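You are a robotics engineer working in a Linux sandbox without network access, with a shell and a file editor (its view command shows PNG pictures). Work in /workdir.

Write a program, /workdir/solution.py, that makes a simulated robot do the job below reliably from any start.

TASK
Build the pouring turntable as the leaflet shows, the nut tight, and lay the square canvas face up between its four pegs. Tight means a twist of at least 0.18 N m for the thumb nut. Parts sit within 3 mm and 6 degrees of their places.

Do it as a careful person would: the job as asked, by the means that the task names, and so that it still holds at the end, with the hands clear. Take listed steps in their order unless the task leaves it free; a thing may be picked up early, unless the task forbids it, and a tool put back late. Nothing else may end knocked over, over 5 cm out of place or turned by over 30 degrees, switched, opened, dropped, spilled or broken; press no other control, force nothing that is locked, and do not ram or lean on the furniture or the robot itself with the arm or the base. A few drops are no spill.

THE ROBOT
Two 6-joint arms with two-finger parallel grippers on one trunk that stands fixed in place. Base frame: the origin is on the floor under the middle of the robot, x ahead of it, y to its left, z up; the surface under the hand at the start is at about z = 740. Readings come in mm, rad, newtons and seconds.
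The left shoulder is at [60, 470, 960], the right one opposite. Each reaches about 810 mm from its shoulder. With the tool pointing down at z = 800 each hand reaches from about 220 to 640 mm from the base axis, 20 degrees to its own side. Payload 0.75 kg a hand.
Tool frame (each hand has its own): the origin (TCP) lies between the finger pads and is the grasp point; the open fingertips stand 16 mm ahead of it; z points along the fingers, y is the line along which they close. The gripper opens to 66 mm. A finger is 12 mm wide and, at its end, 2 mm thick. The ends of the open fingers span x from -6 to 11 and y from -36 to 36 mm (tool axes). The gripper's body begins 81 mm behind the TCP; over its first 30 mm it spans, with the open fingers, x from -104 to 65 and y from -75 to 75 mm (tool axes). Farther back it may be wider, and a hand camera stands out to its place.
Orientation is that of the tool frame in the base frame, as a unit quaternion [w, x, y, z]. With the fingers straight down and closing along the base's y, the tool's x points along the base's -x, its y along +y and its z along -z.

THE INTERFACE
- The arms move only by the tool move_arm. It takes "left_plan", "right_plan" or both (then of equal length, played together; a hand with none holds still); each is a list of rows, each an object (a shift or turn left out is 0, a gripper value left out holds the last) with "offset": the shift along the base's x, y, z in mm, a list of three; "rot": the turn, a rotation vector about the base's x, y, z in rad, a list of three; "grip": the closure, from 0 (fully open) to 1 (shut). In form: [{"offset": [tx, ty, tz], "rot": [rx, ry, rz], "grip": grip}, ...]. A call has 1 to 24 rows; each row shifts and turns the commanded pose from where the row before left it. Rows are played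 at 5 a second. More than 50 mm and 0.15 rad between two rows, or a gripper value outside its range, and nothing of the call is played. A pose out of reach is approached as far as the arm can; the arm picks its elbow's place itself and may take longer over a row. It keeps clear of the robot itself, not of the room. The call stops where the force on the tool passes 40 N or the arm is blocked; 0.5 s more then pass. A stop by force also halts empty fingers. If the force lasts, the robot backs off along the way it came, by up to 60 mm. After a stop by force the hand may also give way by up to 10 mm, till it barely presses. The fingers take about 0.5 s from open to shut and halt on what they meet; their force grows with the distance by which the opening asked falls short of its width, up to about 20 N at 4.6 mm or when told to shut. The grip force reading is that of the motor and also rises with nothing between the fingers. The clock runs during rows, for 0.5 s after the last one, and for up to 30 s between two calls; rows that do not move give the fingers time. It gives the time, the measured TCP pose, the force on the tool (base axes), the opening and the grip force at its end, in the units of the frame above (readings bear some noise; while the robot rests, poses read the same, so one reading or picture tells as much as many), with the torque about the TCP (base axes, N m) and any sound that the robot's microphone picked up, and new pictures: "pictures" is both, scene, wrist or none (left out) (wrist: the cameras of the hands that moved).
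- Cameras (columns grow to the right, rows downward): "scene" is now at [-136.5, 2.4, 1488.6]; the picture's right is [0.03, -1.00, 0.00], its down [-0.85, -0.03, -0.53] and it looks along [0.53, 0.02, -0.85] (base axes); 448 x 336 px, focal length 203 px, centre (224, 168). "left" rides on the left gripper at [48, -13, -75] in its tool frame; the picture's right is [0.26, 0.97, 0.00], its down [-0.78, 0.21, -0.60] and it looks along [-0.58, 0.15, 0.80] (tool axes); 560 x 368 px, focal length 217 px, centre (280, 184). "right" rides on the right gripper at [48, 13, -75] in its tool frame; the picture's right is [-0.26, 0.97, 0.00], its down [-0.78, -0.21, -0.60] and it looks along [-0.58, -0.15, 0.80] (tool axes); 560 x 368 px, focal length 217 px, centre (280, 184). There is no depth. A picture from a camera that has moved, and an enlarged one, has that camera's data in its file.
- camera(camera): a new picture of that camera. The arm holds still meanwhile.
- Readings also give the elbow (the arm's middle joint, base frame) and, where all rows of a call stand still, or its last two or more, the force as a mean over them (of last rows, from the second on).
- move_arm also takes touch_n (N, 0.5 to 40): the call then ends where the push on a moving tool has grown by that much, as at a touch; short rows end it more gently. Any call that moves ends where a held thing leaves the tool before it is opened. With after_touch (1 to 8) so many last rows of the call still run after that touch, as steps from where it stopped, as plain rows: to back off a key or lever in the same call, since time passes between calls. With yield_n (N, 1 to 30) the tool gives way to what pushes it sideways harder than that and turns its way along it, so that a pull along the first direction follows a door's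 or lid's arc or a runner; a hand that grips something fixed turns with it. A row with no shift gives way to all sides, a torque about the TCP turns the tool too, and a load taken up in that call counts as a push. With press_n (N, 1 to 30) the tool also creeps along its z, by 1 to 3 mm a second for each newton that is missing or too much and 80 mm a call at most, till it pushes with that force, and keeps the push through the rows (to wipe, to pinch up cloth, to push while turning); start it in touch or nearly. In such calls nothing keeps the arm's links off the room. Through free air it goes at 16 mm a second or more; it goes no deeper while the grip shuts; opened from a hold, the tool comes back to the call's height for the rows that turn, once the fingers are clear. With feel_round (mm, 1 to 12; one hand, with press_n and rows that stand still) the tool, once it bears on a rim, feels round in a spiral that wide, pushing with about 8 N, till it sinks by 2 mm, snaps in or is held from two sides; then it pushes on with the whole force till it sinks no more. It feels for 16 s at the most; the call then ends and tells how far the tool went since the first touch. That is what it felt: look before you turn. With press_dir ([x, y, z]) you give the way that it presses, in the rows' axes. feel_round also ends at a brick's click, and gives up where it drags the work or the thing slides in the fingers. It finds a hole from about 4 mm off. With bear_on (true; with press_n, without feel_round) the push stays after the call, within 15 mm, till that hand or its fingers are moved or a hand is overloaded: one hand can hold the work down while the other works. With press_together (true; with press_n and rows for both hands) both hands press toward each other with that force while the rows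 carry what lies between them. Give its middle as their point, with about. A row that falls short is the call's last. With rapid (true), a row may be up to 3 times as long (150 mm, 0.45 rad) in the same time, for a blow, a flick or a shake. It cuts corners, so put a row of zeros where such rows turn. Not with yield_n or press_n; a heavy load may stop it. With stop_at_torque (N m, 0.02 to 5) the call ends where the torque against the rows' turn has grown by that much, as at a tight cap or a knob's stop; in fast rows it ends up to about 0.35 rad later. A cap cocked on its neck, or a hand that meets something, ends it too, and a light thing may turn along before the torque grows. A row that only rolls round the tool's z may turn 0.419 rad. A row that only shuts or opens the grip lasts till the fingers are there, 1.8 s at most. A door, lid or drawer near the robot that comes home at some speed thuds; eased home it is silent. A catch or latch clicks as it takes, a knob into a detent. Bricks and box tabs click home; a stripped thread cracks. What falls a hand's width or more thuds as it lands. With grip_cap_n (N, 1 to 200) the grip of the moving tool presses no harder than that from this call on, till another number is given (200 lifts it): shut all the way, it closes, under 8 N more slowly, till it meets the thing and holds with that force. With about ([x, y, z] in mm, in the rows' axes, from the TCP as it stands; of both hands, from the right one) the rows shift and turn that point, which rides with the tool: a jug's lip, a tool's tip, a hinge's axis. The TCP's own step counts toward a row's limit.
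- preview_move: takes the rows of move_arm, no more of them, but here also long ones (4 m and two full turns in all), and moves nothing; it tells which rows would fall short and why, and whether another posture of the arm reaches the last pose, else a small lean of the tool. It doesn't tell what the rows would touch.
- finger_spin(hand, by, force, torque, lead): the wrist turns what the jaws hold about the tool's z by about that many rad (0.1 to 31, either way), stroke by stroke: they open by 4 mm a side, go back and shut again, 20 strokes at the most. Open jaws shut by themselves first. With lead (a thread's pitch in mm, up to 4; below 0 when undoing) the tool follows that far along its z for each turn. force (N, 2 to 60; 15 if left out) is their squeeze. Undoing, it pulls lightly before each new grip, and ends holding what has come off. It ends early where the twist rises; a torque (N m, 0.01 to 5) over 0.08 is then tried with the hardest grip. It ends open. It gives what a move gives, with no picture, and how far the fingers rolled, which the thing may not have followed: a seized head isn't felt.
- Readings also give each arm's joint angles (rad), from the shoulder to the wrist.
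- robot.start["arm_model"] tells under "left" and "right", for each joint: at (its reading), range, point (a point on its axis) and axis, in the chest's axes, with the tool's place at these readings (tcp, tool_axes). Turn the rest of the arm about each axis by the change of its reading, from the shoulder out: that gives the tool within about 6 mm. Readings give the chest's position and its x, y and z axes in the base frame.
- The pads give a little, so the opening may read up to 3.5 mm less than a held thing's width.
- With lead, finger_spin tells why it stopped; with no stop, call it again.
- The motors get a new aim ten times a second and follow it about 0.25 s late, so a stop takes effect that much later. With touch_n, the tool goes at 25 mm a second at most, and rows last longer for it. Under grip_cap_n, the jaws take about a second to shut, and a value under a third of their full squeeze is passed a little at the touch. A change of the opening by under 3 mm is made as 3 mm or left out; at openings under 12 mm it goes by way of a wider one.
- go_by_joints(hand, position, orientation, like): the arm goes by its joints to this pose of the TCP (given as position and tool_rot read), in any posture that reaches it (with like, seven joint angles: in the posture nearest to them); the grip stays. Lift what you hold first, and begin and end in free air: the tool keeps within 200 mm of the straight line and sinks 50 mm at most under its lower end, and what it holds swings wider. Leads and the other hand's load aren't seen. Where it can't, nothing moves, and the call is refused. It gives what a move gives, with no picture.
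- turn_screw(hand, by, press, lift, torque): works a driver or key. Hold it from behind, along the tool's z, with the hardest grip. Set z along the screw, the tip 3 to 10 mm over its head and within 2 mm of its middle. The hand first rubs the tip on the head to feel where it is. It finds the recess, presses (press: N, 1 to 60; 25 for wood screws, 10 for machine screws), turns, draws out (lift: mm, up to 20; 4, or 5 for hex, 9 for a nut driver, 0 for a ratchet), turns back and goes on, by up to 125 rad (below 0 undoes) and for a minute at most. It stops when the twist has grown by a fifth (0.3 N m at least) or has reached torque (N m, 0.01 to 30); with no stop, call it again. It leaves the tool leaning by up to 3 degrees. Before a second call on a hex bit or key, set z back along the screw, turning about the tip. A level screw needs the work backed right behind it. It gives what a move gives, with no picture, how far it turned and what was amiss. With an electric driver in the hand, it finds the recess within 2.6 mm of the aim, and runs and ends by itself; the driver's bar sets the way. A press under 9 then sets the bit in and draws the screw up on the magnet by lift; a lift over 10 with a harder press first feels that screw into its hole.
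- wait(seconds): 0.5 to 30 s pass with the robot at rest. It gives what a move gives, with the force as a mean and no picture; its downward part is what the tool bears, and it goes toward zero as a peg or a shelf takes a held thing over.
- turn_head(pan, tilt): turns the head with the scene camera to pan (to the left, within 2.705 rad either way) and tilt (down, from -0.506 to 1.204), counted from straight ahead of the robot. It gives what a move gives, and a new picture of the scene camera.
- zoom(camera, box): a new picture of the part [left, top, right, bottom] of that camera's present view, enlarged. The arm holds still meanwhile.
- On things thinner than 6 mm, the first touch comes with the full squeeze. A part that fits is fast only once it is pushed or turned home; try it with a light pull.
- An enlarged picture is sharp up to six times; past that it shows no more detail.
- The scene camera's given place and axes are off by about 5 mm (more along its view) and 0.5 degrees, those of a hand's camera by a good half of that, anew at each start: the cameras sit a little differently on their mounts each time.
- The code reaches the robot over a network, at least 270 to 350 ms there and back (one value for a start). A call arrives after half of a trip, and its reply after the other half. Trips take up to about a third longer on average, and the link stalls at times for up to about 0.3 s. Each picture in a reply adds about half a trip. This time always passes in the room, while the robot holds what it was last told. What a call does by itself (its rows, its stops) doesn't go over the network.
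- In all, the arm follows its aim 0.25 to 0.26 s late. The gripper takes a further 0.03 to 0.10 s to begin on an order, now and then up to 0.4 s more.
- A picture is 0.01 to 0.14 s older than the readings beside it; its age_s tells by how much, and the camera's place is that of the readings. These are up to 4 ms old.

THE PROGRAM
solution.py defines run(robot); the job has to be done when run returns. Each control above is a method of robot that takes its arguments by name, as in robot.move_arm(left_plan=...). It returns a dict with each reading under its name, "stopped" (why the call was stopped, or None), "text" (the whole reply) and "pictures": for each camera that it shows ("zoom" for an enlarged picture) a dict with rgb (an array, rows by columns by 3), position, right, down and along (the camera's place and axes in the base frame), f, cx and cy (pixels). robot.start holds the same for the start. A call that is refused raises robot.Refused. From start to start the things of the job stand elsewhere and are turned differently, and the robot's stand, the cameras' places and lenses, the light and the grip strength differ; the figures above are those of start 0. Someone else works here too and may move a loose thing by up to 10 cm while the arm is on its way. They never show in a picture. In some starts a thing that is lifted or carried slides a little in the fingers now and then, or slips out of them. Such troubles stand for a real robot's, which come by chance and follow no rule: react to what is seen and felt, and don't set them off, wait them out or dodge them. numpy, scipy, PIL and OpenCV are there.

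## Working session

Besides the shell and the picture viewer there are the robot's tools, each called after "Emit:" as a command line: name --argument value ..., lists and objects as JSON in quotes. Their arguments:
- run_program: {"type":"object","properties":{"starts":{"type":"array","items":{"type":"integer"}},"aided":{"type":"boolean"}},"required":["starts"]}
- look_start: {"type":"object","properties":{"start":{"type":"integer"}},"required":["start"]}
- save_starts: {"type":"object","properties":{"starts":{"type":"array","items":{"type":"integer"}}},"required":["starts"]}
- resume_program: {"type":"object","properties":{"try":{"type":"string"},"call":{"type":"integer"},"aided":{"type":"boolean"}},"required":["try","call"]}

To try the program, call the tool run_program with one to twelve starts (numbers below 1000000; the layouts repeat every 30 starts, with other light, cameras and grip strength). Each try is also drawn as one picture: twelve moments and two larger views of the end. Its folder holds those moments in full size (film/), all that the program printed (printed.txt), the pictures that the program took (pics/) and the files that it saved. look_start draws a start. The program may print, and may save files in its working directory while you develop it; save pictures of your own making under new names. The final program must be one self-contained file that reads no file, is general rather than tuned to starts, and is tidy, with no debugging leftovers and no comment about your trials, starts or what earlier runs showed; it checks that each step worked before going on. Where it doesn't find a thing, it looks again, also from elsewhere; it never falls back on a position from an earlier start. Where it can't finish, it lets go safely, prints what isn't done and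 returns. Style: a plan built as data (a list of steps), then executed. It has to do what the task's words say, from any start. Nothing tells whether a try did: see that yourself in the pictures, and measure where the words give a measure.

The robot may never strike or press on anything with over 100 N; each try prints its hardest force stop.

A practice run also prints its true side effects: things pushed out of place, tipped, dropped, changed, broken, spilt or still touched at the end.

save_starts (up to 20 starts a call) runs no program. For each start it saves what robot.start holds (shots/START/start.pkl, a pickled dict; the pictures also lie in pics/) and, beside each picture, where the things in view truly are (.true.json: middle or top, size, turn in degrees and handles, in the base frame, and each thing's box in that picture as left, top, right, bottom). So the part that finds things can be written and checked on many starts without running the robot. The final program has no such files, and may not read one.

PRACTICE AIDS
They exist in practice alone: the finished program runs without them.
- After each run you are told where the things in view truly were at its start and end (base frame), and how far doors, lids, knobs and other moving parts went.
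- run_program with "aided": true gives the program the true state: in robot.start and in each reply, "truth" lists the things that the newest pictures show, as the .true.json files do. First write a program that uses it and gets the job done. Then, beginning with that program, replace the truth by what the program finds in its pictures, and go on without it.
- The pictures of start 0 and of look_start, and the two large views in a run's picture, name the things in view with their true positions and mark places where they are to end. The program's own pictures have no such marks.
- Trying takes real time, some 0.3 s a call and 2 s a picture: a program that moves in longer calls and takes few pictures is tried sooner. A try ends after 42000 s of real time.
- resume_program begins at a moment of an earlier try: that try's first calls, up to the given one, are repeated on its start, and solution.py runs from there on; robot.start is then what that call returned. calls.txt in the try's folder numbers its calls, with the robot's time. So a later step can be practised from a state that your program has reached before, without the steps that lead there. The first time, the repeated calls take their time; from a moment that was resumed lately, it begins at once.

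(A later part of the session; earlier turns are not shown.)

```bash
cd /workdir && cat src/50_world.py src/60_hand.py
```

```text
# ---------------------------------------------------------------- the estimate of the world

class Frame:
    """A pose, known up to a twist in its own axes, that rides on a parent frame."""

    def __init__(self, world, parent, local, spread):
        self.world, self.parent, self.local = world, parent, local
        self.slots = world.add(self, spread)

    @property
    def pose(self):
        return self.local if self.parent is None else self.parent.pose @ self.local

    def jacobian(self):
        """How the frame moves, as a twist in the base frame, with each entry of the filter."""
        J = np.zeros((6, len(self.world.covariance))) if self.parent is None else self.parent.jacobian()
        J[:, self.slots] += adjoint(self.pose)
        return J

    def correct(self, change):
        self.local = self.local @ from_twist(change)


class Flange:
    """Where an arm truly ends: its base is shifted and its joints read off by fixed amounts."""

    def __init__(self, world, arm):
        self.world, self.arm, self.local = world, arm, np.zeros(9)
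        self.slots = world.add(self, [5, 5, 5, 0.012, 0.015, 0.025, 0.045, 0.045, 0.05])
        self.key = self.known = None

    def state(self):
        key = (self.arm.q.tobytes(), self.local.tobytes())
        if key != self.key:
            q, base = self.arm.q + self.local[3:], self.local[:3]
            self.key = key
            self.known = pose(t=base) @ self.arm.kinematics.tool(q), self.arm.kinematics.jacobian(q, -base)
        return self.known

    @property
    def pose(self):
        return self.state()[0]

    def jacobian(self):
        J = np.zeros((6, len(self.world.covariance)))
        J[:, self.slots] = np.c_[np.eye(6)[:, :3], self.state()[1]]
        return J

    def correct(self, change):
        self.local = self.local + change


class Thing(Frame):
    def __init__(self, world, name, shape, parent=None):
        super().__init__(world, parent, np.eye(4), np.zeros(6))
        self.name, self.shape, self.known = name, shape, parent is not None

    @property
    def root(self):
        """The lowest of the things that this one is mounted on."""
        return self.parent.root if isinstance(self.parent, Thing) else self


@dataclass
class Match:
    """How a thing's model fits a picture."""
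    score: float = 0.0
    seen: float = 0.0       # the share of its edges that is in view
    surprise: float = 0.0   # how far it is from where it was expected, in standard deviations
    good: bool = False

    def __bool__(self):
        return bool(self.good)


class World:
    """The Kalman filter over all frames."""

    def __init__(self):
        self.frames, self.things, self.covariance = [], [], np.zeros((0, 0))

    def add(self, frame, spread):
        old = len(self.covariance)
        self.covariance = np.pad(self.covariance, (0, len(spread)))
        self.covariance[old:, old:] = np.diag(np.square(spread))
        self.frames.append(frame)
        if isinstance(frame, Thing):
            self.things.append(frame)
        return slice(old, old + len(spread))

    def loosen(self, frame, spread, axes=None):
        """Adds doubt about a frame; axes is the pose, in that frame, in which spread is meant."""
        A = np.eye(len(spread)) if axes is None else adjoint(axes)
        self.covariance[frame.slots, frame.slots] += A @ np.diag(np.square(spread)) @ A.T

    def put(self, thing, parent, local, spread, axes=None):
        """Gives a thing a new place, forgetting the old one."""
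        thing.parent, thing.local, thing.known = parent, local, True
        self.covariance[thing.slots] = self.covariance[:, thing.slots] = 0
        self.loosen(thing, spread, axes)

    def hand_over(self, thing, parent):
        """Lets a thing ride on another frame from where it is."""
        T, J = thing.pose, thing.jacobian()
        F = np.eye(len(self.covariance))
        F[thing.slots] = adjoint(inverse(T)) @ (J if parent is None else J - parent.jacobian())
        self.covariance = F @ self.covariance @ F.T
        thing.parent, thing.local = parent, T if parent is None else inverse(parent.pose) @ T

    def pin(self, thing, axis, value, spread):
        """Takes in that one coordinate of a thing on its parent is known."""
        column = self.covariance[:, thing.slots.start + axis]
        gain = column / (column[thing.slots.start + axis] + spread ** 2)
        self.covariance = self.covariance - np.outer(gain, column)
        self.restore(self.snapshot(), gain * (value - thing.local[axis, 3]))

    def fade(self, frame, spread, keep):
        """Lets a frame's estimate fade toward none, with that spread."""
        frame.local = from_twist(keep * to_twist(frame.local))
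        self.covariance[frame.slots] *= keep
        self.covariance[:, frame.slots] *= keep
        self.loosen(frame, np.array(spread) * math.sqrt(1 - keep ** 2))

    def snapshot(self):
        return [frame.local for frame in self.frames]

    def restore(self, snapshot, change=None):
        for frame, local in zip(self.frames, snapshot):
            frame.local = local
            if change is not None:
                frame.correct(change[frame.slots])

    @staticmethod
    def relative(thing, other):
        """How the thing moves against another frame, in its own axes, with each entry of the filter."""
        return adjoint(inverse(thing.pose)) @ (thing.jacobian() - other.jacobian())

    def in_sight(self, view, points, skip=()):
        """Which points of the base frame are in the picture and not behind something."""
        camera = view.camera.pose
        visible = view.shows(apply(inverse(camera), points))
        for other in self.things:
            if other in skip or not other.known or not visible.any():
                continue
            back = inverse(other.pose)
            near, eye = apply(back, points[visible]), apply(back, camera[:3, 3])
            rays = eye - near
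            share = np.clip(-(near * rays).sum(1) / (rays * rays).sum(1), 0, 1)
            if np.linalg.norm(near + share[:, None] * rays, axis=1).min() > other.shape.radius + other.shape.height:
                continue
            grow = 1.0 if other.name == "fingers" else -0.12
            visible[visible] = ~np.any([solid.hides(near, rays, grow) for solid in other.shape.solids], 0)
        return visible

    def outline(self, view, thing):
        """Points and tangents of the thing's edges that should be seen, and their share of all."""
        T = thing.pose
        eye = apply(inverse(T), view.camera.pose[:3, 3])
        density = view.focal / max(np.linalg.norm(eye), 30) / 4
        counts = [int(np.clip(edge.length * density, 4, 70)) for edge in thing.shape.edges]
        samples = [edge.sample((np.arange(n) + 0.5) / n, eye) for edge, n in zip(thing.shape.edges, counts)]
        points, tangents = (np.vstack(part) for part in zip(*samples))
        if thing.name == "fingers":
            facing = np.ones(len(points), bool)
        else:
            facing = ~np.any([solid.hides(points, eye - points, -0.12) for solid in thing.shape.solids], 0)
        lengths = np.repeat([edge.length / n for edge, n in zip(thing.shape.edges, counts)], counts)[facing]
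        points, tangents = points[facing], tangents[facing]
        visible = self.in_sight(view, apply(T, points), skip=[thing])
        return points[visible], tangents[visible], lengths[visible].sum() / (lengths.sum() + 1e-9)

    @staticmethod
    def linearise(view, M, points, tangents):
        """Pixels and normals of edge points, and how the pixels move with a twist of the thing."""
        at = apply(M, points)
        lens = np.zeros((len(at), 2, 3))
        lens[:, 0, 0] = lens[:, 1, 1] = 1
        lens[:, :, 2] = -at[:, :2] / at[:, 2:]
        lens = lens * (view.focal / at[:, 2])[:, None, None] @ M[:3, :3]
        along = np.einsum("nij,nj->ni", lens, tangents)
        normals = np.c_[-along[:, 1], along[:, 0]] / (np.linalg.norm(along, axis=1)[:, None] + 1e-9)
        motion = np.concatenate([lens, np.cross(points[:, None], lens)], axis=2)
        return view.project(at), normals, motion, np.einsum("ni,nij->nj", normals, motion)

    @staticmethod
    def sweep(view, pixels, normals, motion, rows, doubt):
        """Searches the likely twists on a grid; gives the best and the grid's step in pixels."""
        values, vectors = np.linalg.eigh(doubt)
        root = vectors * np.sqrt(np.maximum(values, 0))
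        _, spreads, ways = np.linalg.svd(rows @ root / math.sqrt(len(rows)), full_matrices=False)
        spreads, ways = spreads[:6], ways[:6]
        if spreads[0] < 1.5:
            return None, 0.0
        step = 1.5
        while np.prod(2 * np.floor(3.2 * spreads / step) + 1) > 6000:
            step *= 1.25
        ranges = [np.arange(-n, n + 1) * step / max(s, 1e-9)
                  for s, n in zip(spreads, np.floor(3.2 * spreads / step))]
        grid = np.stack(np.meshgrid(*ranges), -1).reshape(-1, len(ranges))
        grid = grid[np.linalg.norm(grid, axis=1) < 3.6]
        twists = grid @ ways @ root.T
        some = np.linspace(0, len(pixels) - 1, min(len(pixels), 200)).astype(int)
        moved = pixels[some] + np.einsum("nij,kj->kni", motion[some], twists)
        support = view.edge_support(moved, normals[some], min(6, max(1, round(step * 0.6))))
        return twists[(support - 0.006 * (grid ** 2).sum(1)).argmax()], step

    def align(self, view, things):
        """Finds roughly how a camera stands, from all these things at once."""
        for _ in range(3):
            parts = []
            for thing in things:
                points, tangents, _ = self.outline(view, thing)
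                if len(points) >= 8:
                    M, H = inverse(view.camera.pose) @ thing.pose, self.relative(thing, view.camera)
                    pixels, normals, motion, rows = self.linearise(view, M, points, tangents)
                    parts.append((pixels, normals, motion @ H, rows @ H))
            if len(parts) < 3:
                return
            pixels, normals, motion, rows = map(np.concatenate, zip(*parts))
            P = self.covariance
            if ((rows @ P) * rows).sum(1).mean() < 4 ** 2:
                return
            change, step = self.sweep(view, pixels, normals, motion, rows, P)
            information = rows.T @ rows / len(rows) / (0.7 * step) ** 2
            self.restore(self.snapshot(), change)
            P = np.linalg.solve(np.eye(len(P)) + P @ information, P)
            self.covariance = (P + P.T) / 2

    def fit(self, view, thing, search=None, commit=True):
        """Fits the thing's edges to a picture and, if they fit, learns from it.

        search is the spread of the search in the thing's axes, if not that of the filter.
        """
        points, tangents, seen = self.outline(view, thing)
        if len(points) < 12 or seen < 0.15:
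            return Match()
        eye = apply(inverse(thing.pose), view.camera.pose[:3, 3])
        pixel = np.linalg.norm(eye) / view.focal
        size = min(thing.shape.radius, 40)
        slack = np.diag([0.05 ** 2 + (0.15 * pixel) ** 2] * 3 + [(0.1 / size) ** 2 + (0.3 * pixel / size) ** 2] * 3)
        slack[:3, :3] += np.outer(eye, eye) * ((0.02 ** 2 + (0.15 * pixel) ** 2) / size ** 2)
        slack += np.diag(np.square(view.camera.SLACK))
        before, P = self.snapshot(), self.covariance
        change, own = np.zeros(len(P)), np.zeros(6)
        H = self.relative(thing, view.camera)
        doubt = H @ P @ H.T + slack if search is None else np.diag(np.square(search))
        spreads, sweeps = [2.5, 1.8, 1.3, 1.0, 1.0], 3
        while spreads:
            M = inverse(view.camera.pose) @ thing.pose @ from_twist(own)
            pixels, normals, motion, rows = self.linearise(view, M, points, tangents)
            twist, step = self.sweep(view, pixels, normals, motion, rows, doubt) if sweeps else (None, 0)
            if twist is not None:
                information = rows.T @ rows / len(rows) / (0.4 * step) ** 2
                pull = information @ twist
                doubt = doubt @ np.linalg.inv(np.eye(6) + information / 4 @ doubt)
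                sweeps -= 1
            else:
                sweeps, spread = 0, spreads.pop(0)
                distance, weight = view.nearest_edges(pixels, normals, spread)
                information = rows.T @ (rows * weight[:, None]) / spread ** 2
                pull = rows.T @ (weight * distance) / spread ** 2
            H = self.relative(thing, view.camera)
            prior = H @ P @ H.T + slack
            gain = np.linalg.inv(np.eye(6) + information @ prior)
            push = gain @ (pull + information @ (H @ change + own))
            change, own = P @ H.T @ push, slack @ push
            self.restore(before, change)
            if sweeps or len(spreads) == 3:
                points, tangents, seen = self.outline(view, thing)
                if len(points) < 12:
                    self.restore(before)
                    return Match()
        match = Match(float(weight.mean()), seen, math.sqrt(max(push @ prior @ push, 0)))
        match.good = match.score > 0.33 and match.surprise < 6 and (search is None and thing.shape.colour in METALS
                                                                    or self.has_colour(view, thing))
        if match.good and commit:
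            P = P - P @ H.T @ gain @ information @ H @ P
            self.covariance = (P + P.T) / 2
        else:
            self.restore(before)
        return match

    def has_colour(self, view, thing):
        shape = thing.shape
        if not shape.colour or thing.name == "leaflet":
            return True
        x, y = np.mgrid[-1:1:11j, -1:1:11j].reshape(2, -1) * np.array(shape.face[:2])[:, None]
        on_face = shape.covers(x, y, -1.5) & (np.hypot(x, y) > shape.inner + 1)
        points = apply(thing.pose, np.c_[x, y, 0 * x + shape.face[2]][on_face])
        points = points[self.in_sight(view, points)]
        return len(points) < 6 or shows_colour(view.colours(points), shape.colour, False).mean() > 0.4

    def balance(self, view):
        """Sets a picture's colour gains by the bare table; False if too little of it is seen."""
        camera = view.camera.pose
        pixels = np.mgrid[0.05:0.95:24j, 0.05:0.95:16j].reshape(2, -1).T * view.size
        rays = np.c_[(pixels - view.centre) / view.focal, np.ones(len(pixels))] @ camera[:3, :3].T
        rays = rays[rays[:, 2] < -0.1]
        points = camera[:3, 3] + rays * ((TABLE + 0.5 - camera[2, 3]) / rays[:, 2:])
        points = points[(np.abs(points[:, 0] - 410) < 210) & (np.abs(points[:, 1]) < 480)]
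        points = points[self.in_sight(view, points)]
        if len(points) < 30:
            return False
        view.gains = np.ones(3)
        view.gains = np.array([140, 95, 65]) / np.maximum(np.median(view.colours(points), 0), 5)
        return True

    def candidates(self, view, thing, level):
        """Places at which a thing that stands on that level might be, by its colour, best first."""
        shape = thing.shape
        cell = 1.5 if shape.radius < 30 else 3.0
        x, y = np.mgrid[150:798:cell, -552:552:cell]
        points = np.stack([x, y, np.full(x.shape, level + shape.face[2] + 0.5)], -1)
        eye, stride = view.camera.pose[:3, 3], round(6 / cell)
        some = points[stride // 2::stride, stride // 2::stride]
        rays = some.reshape(-1, 3) - eye
        supports = [other for other in self.things if other.shape.colour == "wood"]
        valid = self.in_sight(view, eye + rays * (TABLE - eye[2]) / rays[:, 2:], skip=supports + [thing])
        valid &= view.focal > 0.42 * np.linalg.norm(rays, axis=1)
        valid = np.kron(valid.reshape(some.shape[:2]), np.ones((stride, stride), bool)).ravel()
        points = points.reshape(-1, 3)
        valid[valid] = view.shows(apply(inverse(view.camera.pose), points[valid]))
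        if valid.sum() < 50:
            return []
        hit = np.zeros(x.size, np.float32)
        hit[valid] = shows_colour(view.colours(points[valid]), shape.colour, True)
        if hit.sum() * cell ** 2 < 0.5 * shape.face[0] * shape.face[1]:
            return []
        hit, valid = hit.reshape(x.shape), valid.reshape(x.shape).astype(np.float32)
        rim = min(20, 0.3 * shape.radius + 3)
        half = int((shape.radius + 2 * rim) / cell)
        u, v = np.mgrid[-half:half + 1, -half:half + 1] * cell
        best, yaws = np.full(x.shape, -1.0), np.zeros(x.shape)
        angles = np.arange(0, shape.period, 8 / shape.radius) if shape.period else [0.0]
        for yaw in np.arange(-0.5, 0.5, 0.03) if thing.name == "leaflet" else angles:
            a, b = u * math.cos(yaw) + v * math.sin(yaw), v * math.cos(yaw) - u * math.sin(yaw)
            inside = shape.covers(a, b) & (np.hypot(a, b) >= shape.inner)
            around = shape.covers(a, b, rim + 2) & ~shape.covers(a, b, 2)
            if thing.name == "leaflet":
                inside, around = inside & (a > 0), (inside & (a < -3)) | (around & (a > 0) & (a < shape.face[0]))
            (sum_in, seen_in), (sum_out, seen_out) = (
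                [cv2.filter2D(image, -1, (mask / mask.sum()).astype(np.float32), borderType=cv2.BORDER_CONSTANT)
                 for image in (hit, valid)] for mask in (inside, around))
            score = sum_in / (seen_in + 0.03) - 0.8 * sum_out / (seen_out + 0.03)
            score = np.where(seen_in > 0.45, score, -1)
            yaws[score > best] = yaw
            best = np.maximum(best, score)
        found = []
        while len(found) < 4 and best.max() > 0.3:
            at = np.unravel_index(best.argmax(), best.shape)
            found.append(shift(x[at], y[at], level) @ turn_z(yaws[at]))
            best[np.hypot(x - x[at], y - y[at]) < shape.radius] = -1
        return found


# ---------------------------------------------------------------- cameras and hands

class Camera(Frame):
    """A camera, a little off its given mount."""

    SLACK = [4, 4, 1, 0.01, 0.01, 0.02]     # how far a fit to one of its pictures may be off

    def __init__(self, world, robot, name, parent, local, spread):
        super().__init__(world, parent, local, spread)
        self.robot, self.name, self.gains = robot, name, np.ones(3)
        self.wide = View(robot.start["pictures"][name], self)

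    def frame_points(self, points, border):
        """The part of the picture that holds these points."""
        pixels, size = self.wide.project(apply(inverse(self.pose), points)), self.wide.size
        low, high = np.clip(pixels.min(0) - border, 0, size), np.clip(pixels.max(0) + border, 0, size)
        extent = size * min(0.999, max(0.25, *((high - low) / size)))
        corner = np.clip((low + high - extent) / 2, 0, size - extent - 1e-3)
        return np.r_[corner, corner + extent]

    def shoot(self, part=None):
        if part is None:
            reply = self.robot.camera(camera=self.name)
        else:
            reply = self.robot.zoom(camera=self.name, box=part.tolist())
        picture = next(iter(reply["pictures"].values()))
        self.note(camera_pose(picture))
        view = View(picture, self)
        if self.world.balance(view):
            self.gains = view.gains
        view.gains = self.gains
        return view

    def note(self, given):
        """Takes over the pose that the robot gives with a picture."""
        self.parent.local = given


class HandCamera(Camera):
    SLACK = [0] * 6

    def __init__(self, world, robot, arm, tool):
        given = camera_pose(robot.start["pictures"][arm.side])
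        self.arm, self.mount, self.last = arm, inverse(arm.kinematics.tool(arm.q)) @ given, arm.q
        super().__init__(world, robot, arm.side, tool, self.mount, [3, 3, 3, 0.007, 0.007, 0.007])

    def note(self, given):
        self.arm.q = self.arm.kinematics.refine(self.arm.q, given @ inverse(self.mount))
        self.world.fade(self.parent, Hand.PLAY, math.exp(-0.03 - np.linalg.norm(self.arm.q - self.last) / 3))
        self.last = self.arm.q


class Hand:
    """An arm with its gripper and camera, handled by the poses that it truly takes."""

    PLAY = [1, 1, 1, 0.003, 0.003, 0.003]    # what the arm's calibration leaves unexplained
    OPEN = 66.0

    def __init__(self, world, robot, side):
        self.world, self.side, self.sign = world, side, 1 if side == "left" else -1
        self.arm = Arm(robot, side)
        self.kinematics = self.arm.kinematics
        self.flange = Flange(world, self.arm)
        self.tool = Frame(world, self.flange, np.eye(4), self.PLAY)
        self.camera = HandCamera(world, robot, self.arm, self.tool)
        self.fingers = Thing(world, "fingers", finger_shape(self.arm.gap), self.tool)
        self.body, self.held, self.busy = body_points(side), None, False

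    def true_pose(self, q):
        return pose(t=self.flange.local[:3]) @ self.kinematics.tool(q + self.flange.local[3:]) @ self.tool.local

    def joints_for(self, T, near=None):
        """The joint readings at which the tool truly has this pose; None if it cannot."""
        q = self.kinematics.solve(pose(t=-self.flange.local[:3]) @ T @ inverse(self.tool.local), near)
        if q is None:
            return None
        q = q - self.flange.local[3:]
        return q if self.kinematics.margin(q) > 0.02 else None

    def joints_toward(self, T, near):
        """As joints_for, but drawn in toward the shoulder as far as is needed."""
        inward = -turn_z(self.bearing_of(T))[:3, 0]
        for pull in range(0, 200, 10):
            q = self.joints_for(pose(t=pull * inward) @ T, near)
            if q is not None:
                return q
        return None

    def bearing_of(self, T):
        """The direction from the shoulder to a pose, seen from above."""
        x, y = T[:2, 3] - self.kinematics.shoulder[:2]
        return math.atan2(y, x)

    def reach_to(self, T):
        return apart(T, self.kinematics.shoulder)

    def cloud(self, gap, load=None):
        """Points on the hand and its load in the tool's frame, each with the room that it needs."""
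        points = np.vstack([finger_points(gap), self.body])
        margins = np.minimum(1.2 + 0.07 * (16 - points[:, 2]), 10)
        if load is not None:
            carried = apply(load.local, shape_points(load.shape))
            points, margins = np.vstack([points, carried]), np.r_[margins, np.full(len(carried), 2.0)]
        return points, margins

    def set_gap(self, gap):
        if abs(gap - self.arm.gap) > 1:
            self.arm.play([{"grip": float(np.clip(1 - gap / self.OPEN, 0, 1))}, {}])
            self.fingers.shape = finger_shape(self.arm.gap)

    def follow(self, path, speed=35.0, gap=None, **options):
        """Goes through these joint angles, and makes sure that nothing stopped it."""
        if gap is not None:
            self.set_gap(gap)
        stopped = self.arm.drive(path, speed, **options)
        if stopped:
            raise Trouble(f"the {self.side} hand was stopped: {stopped}")

    def go(self, goal, speed=12.0, **options):
        """Goes straight to a pose."""
        step = step_between(self.tool.pose, goal)
        count = math.ceil(max(np.linalg.norm(step[:3]) / 20, np.linalg.norm(step[3:]) / 0.1, 1))
        path = [self.arm.q]
        for share in np.arange(1, count + 1) / count:
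            path.append(self.joints_toward(stepped(self.tool.pose, share * step), path[-1]))
            if path[-1] is None:
                raise Trouble(f"the {self.side} hand does not reach there")
        self.follow(path[1:], speed, **options)

    def rise(self, height):
        self.go(shift(z=height) @ self.tool.pose)

    def nudge(self, move, turn=(0, 0, 0), speed=8.0):
        """Shifts and turns the tool a little."""
        q = self.arm.q + self.flange.local[3:]
        J = self.kinematics.jacobian(q, self.kinematics.tool(q)[:3, 3])
        weights = np.array([1, 1, 1, 200, 200, 200])
        change = np.linalg.solve((J.T * weights ** 2) @ J + 9 * np.eye(6), (J.T * weights ** 2) @ np.r_[move, turn])
        self.follow([self.arm.q + change], speed)

    def trim(self, move, sink=0.0):
        """Shifts the fingertips sideways by the wrist alone, which sticks least, while the arm sinks."""
        axis = self.tool.pose[:3, 2]
        move = np.array([move[0], move[1], -(move[:2] @ axis[:2]) / axis[2]])
        stopped = self.arm.play([{"offset": (move - (0, 0, sink)).tolist(),
                                  "rot": (np.cross(axis, move) / Kinematics.HAND).tolist()}])
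        if stopped:
            raise Trouble(f"the {self.side} hand was stopped: {stopped}")

    def feel_in(self):
        """Feels round for the hole under the held thing."""
        self.arm.play([{}], press_n=3, press_dir=[0, 0, -1], feel_round=3)
        self.arm.relax()

    def hover(self, goal):
        """Corrects the tool's pose with the whole arm, ending on a way down."""
        for _ in range(3):
            error = step_between(self.tool.pose, goal)
            if math.hypot(*error[:2]) < 2.5 and -3 < error[2] < 2 and np.linalg.norm(error[3:]) < 0.02:
                return
            self.nudge(error[:3] * 0.9, error[3:])

    def settle(self, goal, within=0.8):
        """Brings the tool down to a goal that is near; gives the shift that is left."""
        for _ in range(8):
            error = step_between(self.tool.pose, goal)[:3]
            if math.hypot(*error[:2]) < within and error[2] > -0.9:
                break
            self.trim(0.85 * error, np.clip(-0.8 * error[2], 0, 4))
        return step_between(self.tool.pose, goal)[:3]
```

```bash
cd /workdir && cat src/70_bench.py src/80_plans.py
```

```text
# ---------------------------------------------------------------- the bench

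PAD = np.array([1.8, 0.0, 12.0])    # the middle of the pads' gripping part, in the tool's frame

# The things in the order in which they are sought, each with what it may stand on, and how high.
STOCK = [("canvas", [(None, 40)]), ("foot", [(None, 0)]), ("leaflet", [(None, 0)]),
         ("blue arm", [(None, 0)]), ("pink arm", [(None, 0)]),
         ("peg block", [(None, 0)]), ("washer board", [(None, 0)]),
         ("hub", [(None, 0), ("foot", 10)]), ("bearing", [(None, 0), ("foot", 10)]),
         *[("peg", [("peg block", 4), (None, 0), ("foot", 10)])] * 4,
         ("nut", [("washer board", 8), (None, 0), ("foot", 10)]),
         ("washer", [("washer board", 16), (None, 0), ("foot", 10)])]

# Where the left hand looks from, mirrored for the right: x, y, yaw, lean.
LOOKOUTS = [(330, 300, -1.1, 0.0), (300, 200, 0.0, 0.55), (340, 200, 0.9, -0.2), (300, 20, 0.0, 0.55),
            (300, 380, 0.0, 0.55), (450, 300, 1.57, 0.3), (450, 150, 1.57, 0.3), (450, 150, -1.57, 0.3)]


def tool_pose(point, yaw=0.0, lean=0.0):
    """The tool with its pads at a point, turned by yaw and leaning about its closing axis."""
    return pose(t=point) @ turn_z(yaw) @ turn_y(math.pi + lean) @ pose(t=-PAD)


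class Room:
    """The things as obstacles, where they are now."""

    def __init__(self, world, skip=()):
        self.things = [(thing, thing.pose, inverse(thing.pose)) for thing in world.things
                       if thing.known and thing.name != "fingers" and thing not in skip]

    def distances(self, points, within=60.0):
        """From each point to the nearest thing, up to within."""
        least = np.full(len(points), within)
        for thing, T, back in self.things:
            near = ((points - T[:3, 3]) ** 2).sum(1) < (math.hypot(thing.shape.radius, thing.shape.height) + within) ** 2
            if near.any():
                local = apply(back, points[near])
                least[near] = np.min([least[near]] + [solid.distance(local) for solid in thing.shape.solids], 0)
        return least

    def clearance(self, hand, q, cloud):
        """The room that a hand has to spare at these joint angles."""
        points, margins = cloud
        true = apply(hand.true_pose(q), points)
        spare = np.minimum(self.distances(true, 40.0), true[:, 2] - TABLE) - margins
        as_read = apply(hand.kinematics.tool(q), points) - (0, 0, TABLE)
        return min(spare.min(), SHAPES["deck"].solids[0].distance(as_read).min())


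class Bench:
    """Keeps track of all that stands on the table, and moves the hands among it."""

    def __init__(self, robot):
        self.robot, self.world = robot, World()
        self.left, self.right = self.hands = [Hand(self.world, robot, side) for side in SIDES]
        head = Frame(self.world, None, np.eye(4), np.zeros(6))
        self.scene = Camera(self.world, robot, "scene", head, np.eye(4), [4, 4, 7, 0.009, 0.009, 0.009])
        self.stock = {Thing(self.world, name, SHAPES[name]): levels for name, levels in STOCK}
        self.deck, self.stand, self.rib = (Thing(self.world, name, SHAPES[name]) for name in ("deck", "stand", "rib"))
        self.world.put(self.deck, None, shift(z=TABLE), np.zeros(6))
        self.calibrated = False

    def __getitem__(self, name):
        return self.all(name)[0]

    def all(self, name):
        return [thing for thing in self.stock if thing.name == name]

    def missing(self):
        return [thing for thing in self.stock if not thing.known and thing.name != "leaflet"]

    # ------------------------------------------------------------ seeing

    def look(self, hand, *wanted, close_up=False):
        """Takes a picture with a hand's camera; tells how the things fit it."""
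        part = None
        if close_up:
            points = np.vstack([apply(thing.pose, shape_points(thing.shape)) for thing in wanted])
            part = hand.camera.frame_points(points, 30)
        self.view = hand.camera.shoot(part)
        self.world.fit(self.view, hand.fingers)
        return self.study(self.view, wanted)

    def study(self, view, wanted=()):
        """Fits the known things to a picture, the wanted ones last and with more care."""
        eye = view.camera.pose[:3, 3]
        size = {thing: view.focal * min(thing.shape.radius, 50) / np.linalg.norm(thing.pose[:3, 3] - eye)
                for thing in self.stock if thing.known and thing.name != "leaflet"}
        for thing in size:
            if thing.parent is None:
                self.world.loosen(thing, [0.1, 0.1, 0, 0, 0, 0.001 * bool(thing.shape.period)])
        self.world.align(view, [thing for thing in size if size[thing] > 5])
        others = sorted((thing for thing in size if size[thing] > 9 and thing not in wanted), key=size.get, reverse=True)
        matches = {thing: self.world.fit(view, thing) for thing in others}
        return matches | {thing: self.fit_with_care(view, thing) for thing in wanted}

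    def fit_with_care(self, view, thing):
        """Fits a thing, and takes it to have moved a little if it then fits clearly better."""
        plain = self.world.fit(view, thing, commit=False)
        if plain.seen > 0.2 and (plain.score < 0.62 or not plain):
            before = self.world.covariance.copy()
            if any(thing is hand.held for hand in self.hands):
                self.world.loosen(thing, [3, 0.3, 3, 0.02, 0.15, 0.03], inverse(thing.local) @ pose(t=PAD))
            elif thing.parent is None:
                self.world.loosen(thing, [5, 5, 0.5, 0.003, 0.003, 0.1 * bool(thing.shape.period)])
            elif thing.name in ("blue arm", "pink arm", "peg", "canvas"):
                self.let_spin(0.15)
            loose = self.world.fit(view, thing, commit=False)
            if not loose or loose.score < max(0.5, plain.score + 0.08 * bool(plain)):
                self.world.covariance = before
        return self.world.fit(view, thing)

    def let_spin(self, angle):
        """Allows for the turntable having turned by about this much."""
        if self["blue arm"].parent is self["hub"]:
            self.world.loosen(self["blue arm"], [0, 0, 0, 0, 0, angle])

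    def place_at(self, thing, T):
        self.world.put(thing, None, T, [25, 25, 0.4, 0.003, 0.003, 0.08 * bool(thing.shape.period)])

    def discover(self, views, thing):
        """Seeks a thing all over these pictures, and takes the place that fits best."""
        search, best = [3, 3, 0, 0, 0, 0.04 * bool(thing.shape.period)], (0.4, None, None)
        for name, level in self.stock[thing]:
            support = self[name] if name else None
            if best[0] > 0.55 or (support and not support.known):
                continue
            room = Room(self.world, [support, self.rib, self.stand] + [o for o in self.stock if o.root is thing])
            for view in views:
                thing.known = False
                for T in self.world.candidates(view, thing, TABLE + level):
                    if support and not support.shape.covers(*apply(inverse(support.pose), T[:3, 3])[:2]):
                        continue
                    if room.distances(apply(T, shape_points(thing.shape))).min() < -5 and thing.name != "leaflet":
                        continue
                    self.place_at(thing, T)
                    match = self.world.fit(view, thing, search, commit=False)
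                    merit = match.score - 0.1 if thing.name == "leaflet" else match.score * math.sqrt(match.seen)
                    if match and merit > best[0]:
                        best = (merit, view, T)
        thing.known = False
        if best[1]:
            self.place_at(thing, best[2])
            self.world.fit(best[1], thing, search)
            for view in views:
                if view is not best[1]:
                    self.world.fit(view, thing)
            self.add_support(thing)

    def add_support(self, thing):
        """Notes the stand under the canvas and the rib under the washer, which are hard to see."""
        x, y, z = thing.pose[:3, 3]
        if thing.name == "canvas":
            yaw = math.pi / 2 + wrap(heading(thing.pose), math.pi / 2)
            self.world.put(self.stand, None, shift(x, y, TABLE) @ turn_z(yaw), np.zeros(6))
        if thing.name == "washer" and z > TABLE + 12:
            self.world.put(self.rib, None, shift(x, y, z - 8) @ turn_z(heading(self["washer board"].pose)), np.zeros(6))

    def survey(self):
        """Looks over the whole table, with the hands' cameras too while something is missing."""
        for hand in self.hands:
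            self.park(hand)
        self.scene.note(camera_pose(self.robot.turn_head(pan=0, tilt=1.0)["pictures"]["scene"]))
        parts = [self.scene.frame_points([(x, y + aside, TABLE) for x in (210, 720) for aside in (-170, 170)], 0)
                 for y in (300, 0, -300)]
        views = [self.scene.shoot(part) for part in parts]
        studies = [self.study(view) for view in views]
        for thing in self.stock:
            matches = [study[thing] for study in studies if thing in study]
            if thing.parent is None and not any(matches) and any(match.seen > 0.7 for match in matches):
                thing.known = False
        for thing in self.stock:
            if not thing.known:
                self.discover(views, thing)
        for hand in () if self.calibrated else self.hands:
            for lookout, gap in zip(LOOKOUTS, (66, 35, 15)):
                self.look_out(hand, *lookout, gap)
            self.park(hand)
        self.calibrated = True
        for hand in self.hands:
            for lookout in LOOKOUTS[1:]:
                if self.missing():
                    self.look_out(hand, *lookout, hand.OPEN)
            self.park(hand)

    def look_out(self, hand, x, y, yaw, lean, gap):
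        T = tool_pose((x, y * hand.sign, 920), yaw * hand.sign, lean)
        if hand.joints_for(T) is not None:
            self.travel(hand, T, gap)
            self.look(hand)
            for thing in self.missing():
                self.discover([self.view], thing)

    # ------------------------------------------------------------ moving

    def travel(self, hand, goal, gap=None):
        """Takes a hand to a pose through free air, no higher than is needed."""
        here, start = hand.tool.pose, hand.arm.q
        end = hand.joints_for(goal, start)
        if end is None:
            raise Trouble(f"the {hand.side} hand does not reach there")
        room = Room(self.world, [other.held for other in self.hands])
        cloud = hand.cloud(max(hand.arm.gap, gap or 0), hand.held)
        enough = min(12, *(room.clearance(hand, q, cloud) - 1 for q in (start, end)))
        routes = []
        for rise in (0, 25, 50, 80, 120, 170):
            top = max(here[2, 3], goal[2, 3]) + rise
            up, over = (hand.joints_toward(shift(z=top - T[2, 3]) @ T, q) for T, q in ((here, start), (goal, end)))
            if up is not None and over is not None:
                way = [q for a, b in itertools.pairwise([start, up, over, end])
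                       for q in np.linspace(a, b, 2 + int(np.abs(b - a).max() / 0.04))[1:]]
                routes.append((min(enough, *(room.clearance(hand, q, cloud) for q in way)), -rise, [up, over, end]))
                if routes[-1][0] >= enough:
                    break
        spare, _, (up, over, end) = max(routes, key=lambda route: route[:2], default=(-99, 0, [None] * 3))
        if spare < min(enough, 0) - 2:
            raise Trouble(f"no free way for the {hand.side} hand")
        hand.follow([up, up, over, over, end], gap=gap)

    def park(self, hand):
        goal = tool_pose((330, 450 * hand.sign, 970))
        if np.linalg.norm(hand.tool.pose[:3, 3] - goal[:3, 3]) > 50:
            self.travel(hand, goal)


# ---------------------------------------------------------------- choosing grasps and places

@dataclass
class Grip:
    """How a kind of thing is held from above."""
    width: float
    tips: float             # how far the fingertips stay above its underside
    along: tuple = (0,)     # where along it

    @property
    def opening(self):
        return self.width + 15


GRIPS = {"bearing": Grip(35, 2), "hub": Grip(48, 9), "blue arm": Grip(30, 2.5, (-25, 25)),
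         "pink arm": Grip(30, 2.5, (-29, 29)), "washer": Grip(24, -3), "nut": Grip(27, 2), "peg": Grip(28, 14)}
LEANS = (0, 0.15, -0.15, 0.3, -0.3, 0.45, -0.45, 0.6, -0.6)
ALL_ROUND = [turn_z(a) for a in np.arange(24) * math.pi / 12]
HALF_TURNS = ALL_ROUND[::12]


@dataclass
class Seat:
    """Where a thing goes, with heights over that place."""
    base: Thing | None
    place: np.ndarray
    depth: float = 0.0      # where it begins to go in
    home: float = 2.0       # from where it would slide home by itself
    drop: float = 0.5       # where it is let go
    turns: list = field(default_factory=lambda: ALL_ROUND)

    @property
    def pose(self):
        return self.place if self.base is None else self.base.pose @ self.place


@dataclass
class Move:
    """A way to take a thing to its seat."""
    cost: float
    hand: Hand
    thing: Thing
    hold: np.ndarray        # the tool in the thing's frame
    turn: np.ndarray        # the thing in the seat's frame


def holds(thing, leans):
    """The tool's poses on a thing, but for turns about its axis, each with what its lean costs."""
    grip = GRIPS[thing.name]
    for lean, along in itertools.product(leans, grip.along):
        height = grip.tips + 4 * math.cos(lean) + 5 * abs(math.sin(lean))
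        yield 2 * abs(lean), tool_pose((along, 0, height), 0, lean)


def strain(hand, room, cloud, T, lift):
    """How hard it is for a hand to work at this pose and up to lift above it; infinite if it cannot."""
    low, high = (hand.joints_for(shift(z=z) @ T) for z in (3.5, lift))
    if low is None or high is None:
        return math.inf
    margin = min(hand.kinematics.margin(low), hand.kinematics.margin(high))
    spare = room.clearance(hand, low, cloud) if margin > 0.08 else -1
    if spare < 0.5:
        return math.inf
    return 4 * max(0, 0.45 - margin) + 0.3 * max(0, 4 - spare) + 0.05 * abs(low[5])


def easiest(hand, room, cloud, base, turns, hold, lift):
    """The turn of a hold about a base that strains a hand least, after that strain."""
    return min(((strain(hand, room, cloud, base @ turn @ hold, lift), turn) for turn in turns), key=lambda o: o[0])


def plan_move(bench, thing, source, seat, leans=LEANS, hands=None):
    """The easiest way to take a thing from the pose source to a seat; None if there is none."""
    here, there = Room(bench.world, [] if np.allclose(source, thing.pose) else [thing]), Room(bench.world, [thing])
    own_turns = HALF_TURNS if thing.shape.period else ALL_ROUND
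    best = Move(math.inf, None, None, None, None)
    for hand in hands or bench.hands:
        cloud = hand.cloud(GRIPS[thing.name].opening)
        for cost, hold in holds(thing, leans):
            if cost < best.cost:
                taking, own = easiest(hand, here, cloud, source, own_turns, hold, 40)
                if cost + taking < best.cost:
                    putting, turn = easiest(hand, there, cloud, seat.pose, seat.turns, hold, seat.depth + 30)
                    if cost + taking + putting < best.cost:
                        best = Move(cost + taking + putting, hand, thing, own @ hold, turn @ inverse(own))
    return best if best.hand else None


def footprint(thing, T):
    return apply(T, shape_points(thing.shape))


def free_seats(bench, thing, near):
    """Places on the bare table for a thing, the roomiest and nearest first."""
    room, turn = Room(bench.world, [thing]), turn_z(math.pi / 2 * bool(thing.shape.period))
    places = [shift(x, y, TABLE) @ turn for x in range(260, 540, 30) for y in range(-420, 421, 30)]
    spares = [min(room.distances(footprint(thing, T)).min(), apart(T, bench["foot"].pose) - 110) for T in places]
    ranked = sorted((apart(T, near) - 5 * min(spare, 45), n) for n, (T, spare) in enumerate(zip(places, spares))
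                    if spare > 15)
    return [Seat(None, places[n], turns=HALF_TURNS if thing.shape.period else ALL_ROUND) for _, n in ranked]


def awkwardness(bench, place):
    """How hard it would be to build on a foot that stands at this place."""
    left, right = (hand.reach_to(place) for hand in bench.hands)
    return 6 * max(0, right - 560) + 3 * max(0, left - 620) + 20 * max(0, min(left, right) - 565)


def plan_shove(bench):
    """How to slide the foot by its hub to a better place: the hand, its hold and the way; None to leave it."""
    foot, hub = bench["foot"], bench["hub"]
    room = Room(bench.world, [thing for thing in bench.stock if thing.root is foot])
    start, options = foot.pose[:3, 3], []
    pegs = [peg.pose for peg in bench.all("peg") if peg.parent is None]
    crowding = lambda place: 3 * max(0, 150 - min([apart(place, peg) for peg in pegs] + [150]))
    as_it_is = awkwardness(bench, start) + crowding(start) + 10 * max(0, 283 - start[0])
    for x, y in itertools.product(range(290, 500, 10), range(-140, 121, 10)):
        way = np.array([x - start[0], y - start[1], 0])
        cost = 130 + 0.4 * np.linalg.norm(way) + awkwardness(bench, (x, y)) + crowding((x, y))
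        if cost < as_it_is:
            spare = room.distances(np.linspace(start, start + way, 12) + (0, 0, 8), 130.0) - 70
            cost += 3 * max(0, 30 - spare[-1]) + 6 * max(0, min(15, spare[0]) - spare.min())
            if spare.min() > min(6, spare[0] - 1) and cost < as_it_is:
                options.append((cost, way))
    for _, way in sorted(options, key=lambda option: option[0]):
        plans = []
        for hand, (cost, hold), side in itertools.product(bench.hands, holds(hub, LEANS), (-1, 1)):
            T = pose(t=hub.pose[:3, 3]) @ turn_z(math.atan2(way[1], way[0]) + side * math.pi / 2) @ hold
            cloud = hand.cloud(GRIPS["hub"].opening)
            cost += sum(strain(hand, room, cloud, pose(t=share * way) @ T, 40) for share in (0, 0.5, 1))
            plans.append((cost, hand, inverse(hub.pose) @ T))
        cost, hand, hold = min(plans, key=lambda plan: plan[0])
        if cost < 6:
            return hand, hold, way
    return None


def plan_drag(bench, arm, seat):
    """How to draw a cross arm away from the robot by a fingertip in its middle hole: hand, hold and way."""
    room, corner = Room(bench.world, [arm]), np.array([-2.5, 0, 16])
    hole = apply(arm.pose, (0, 0, 14))
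    ways = [np.array([x - hole[0], y, 0]) for x in (262, 272, 282, 295) for y in (0, -25, 25, -50, -75, -100)]
    spare = lambda way: min(room.distances(footprint(arm, pose(t=share * way) @ arm.pose)).min() for share in (0.5, 1))
    ways.sort(key=lambda way: np.linalg.norm(way) - 6 * min(spare(way), 22))
    way = next((way for way in ways if plan_move(bench, arm, pose(t=way - (6, 0, 0)) @ arm.pose, seat)), ways[0])
    plans = []
    for hand, lean, yaw in itertools.product(bench.hands, (0.4, 0.5, 0.6), (0, 0.3, -0.3)):
        T = pose(t=hole) @ turn_z(yaw) @ shift(1.2, 0, -2.5) @ turn_y(math.pi + lean) @ pose(t=-corner)
        cost = lean + abs(yaw) + sum(strain(hand, room, hand.cloud(0), pose(t=share * way) @ T, 40) for share in (0, 1))
        plans.append((cost, hand, inverse(arm.pose) @ T))
    cost, hand, hold = min(plans, key=lambda plan: plan[0])
    if math.isinf(cost) or spare(way) < 2:
        raise Trouble(f"the {arm.name} cannot be taken hold of")
    return hand, hold, way
```

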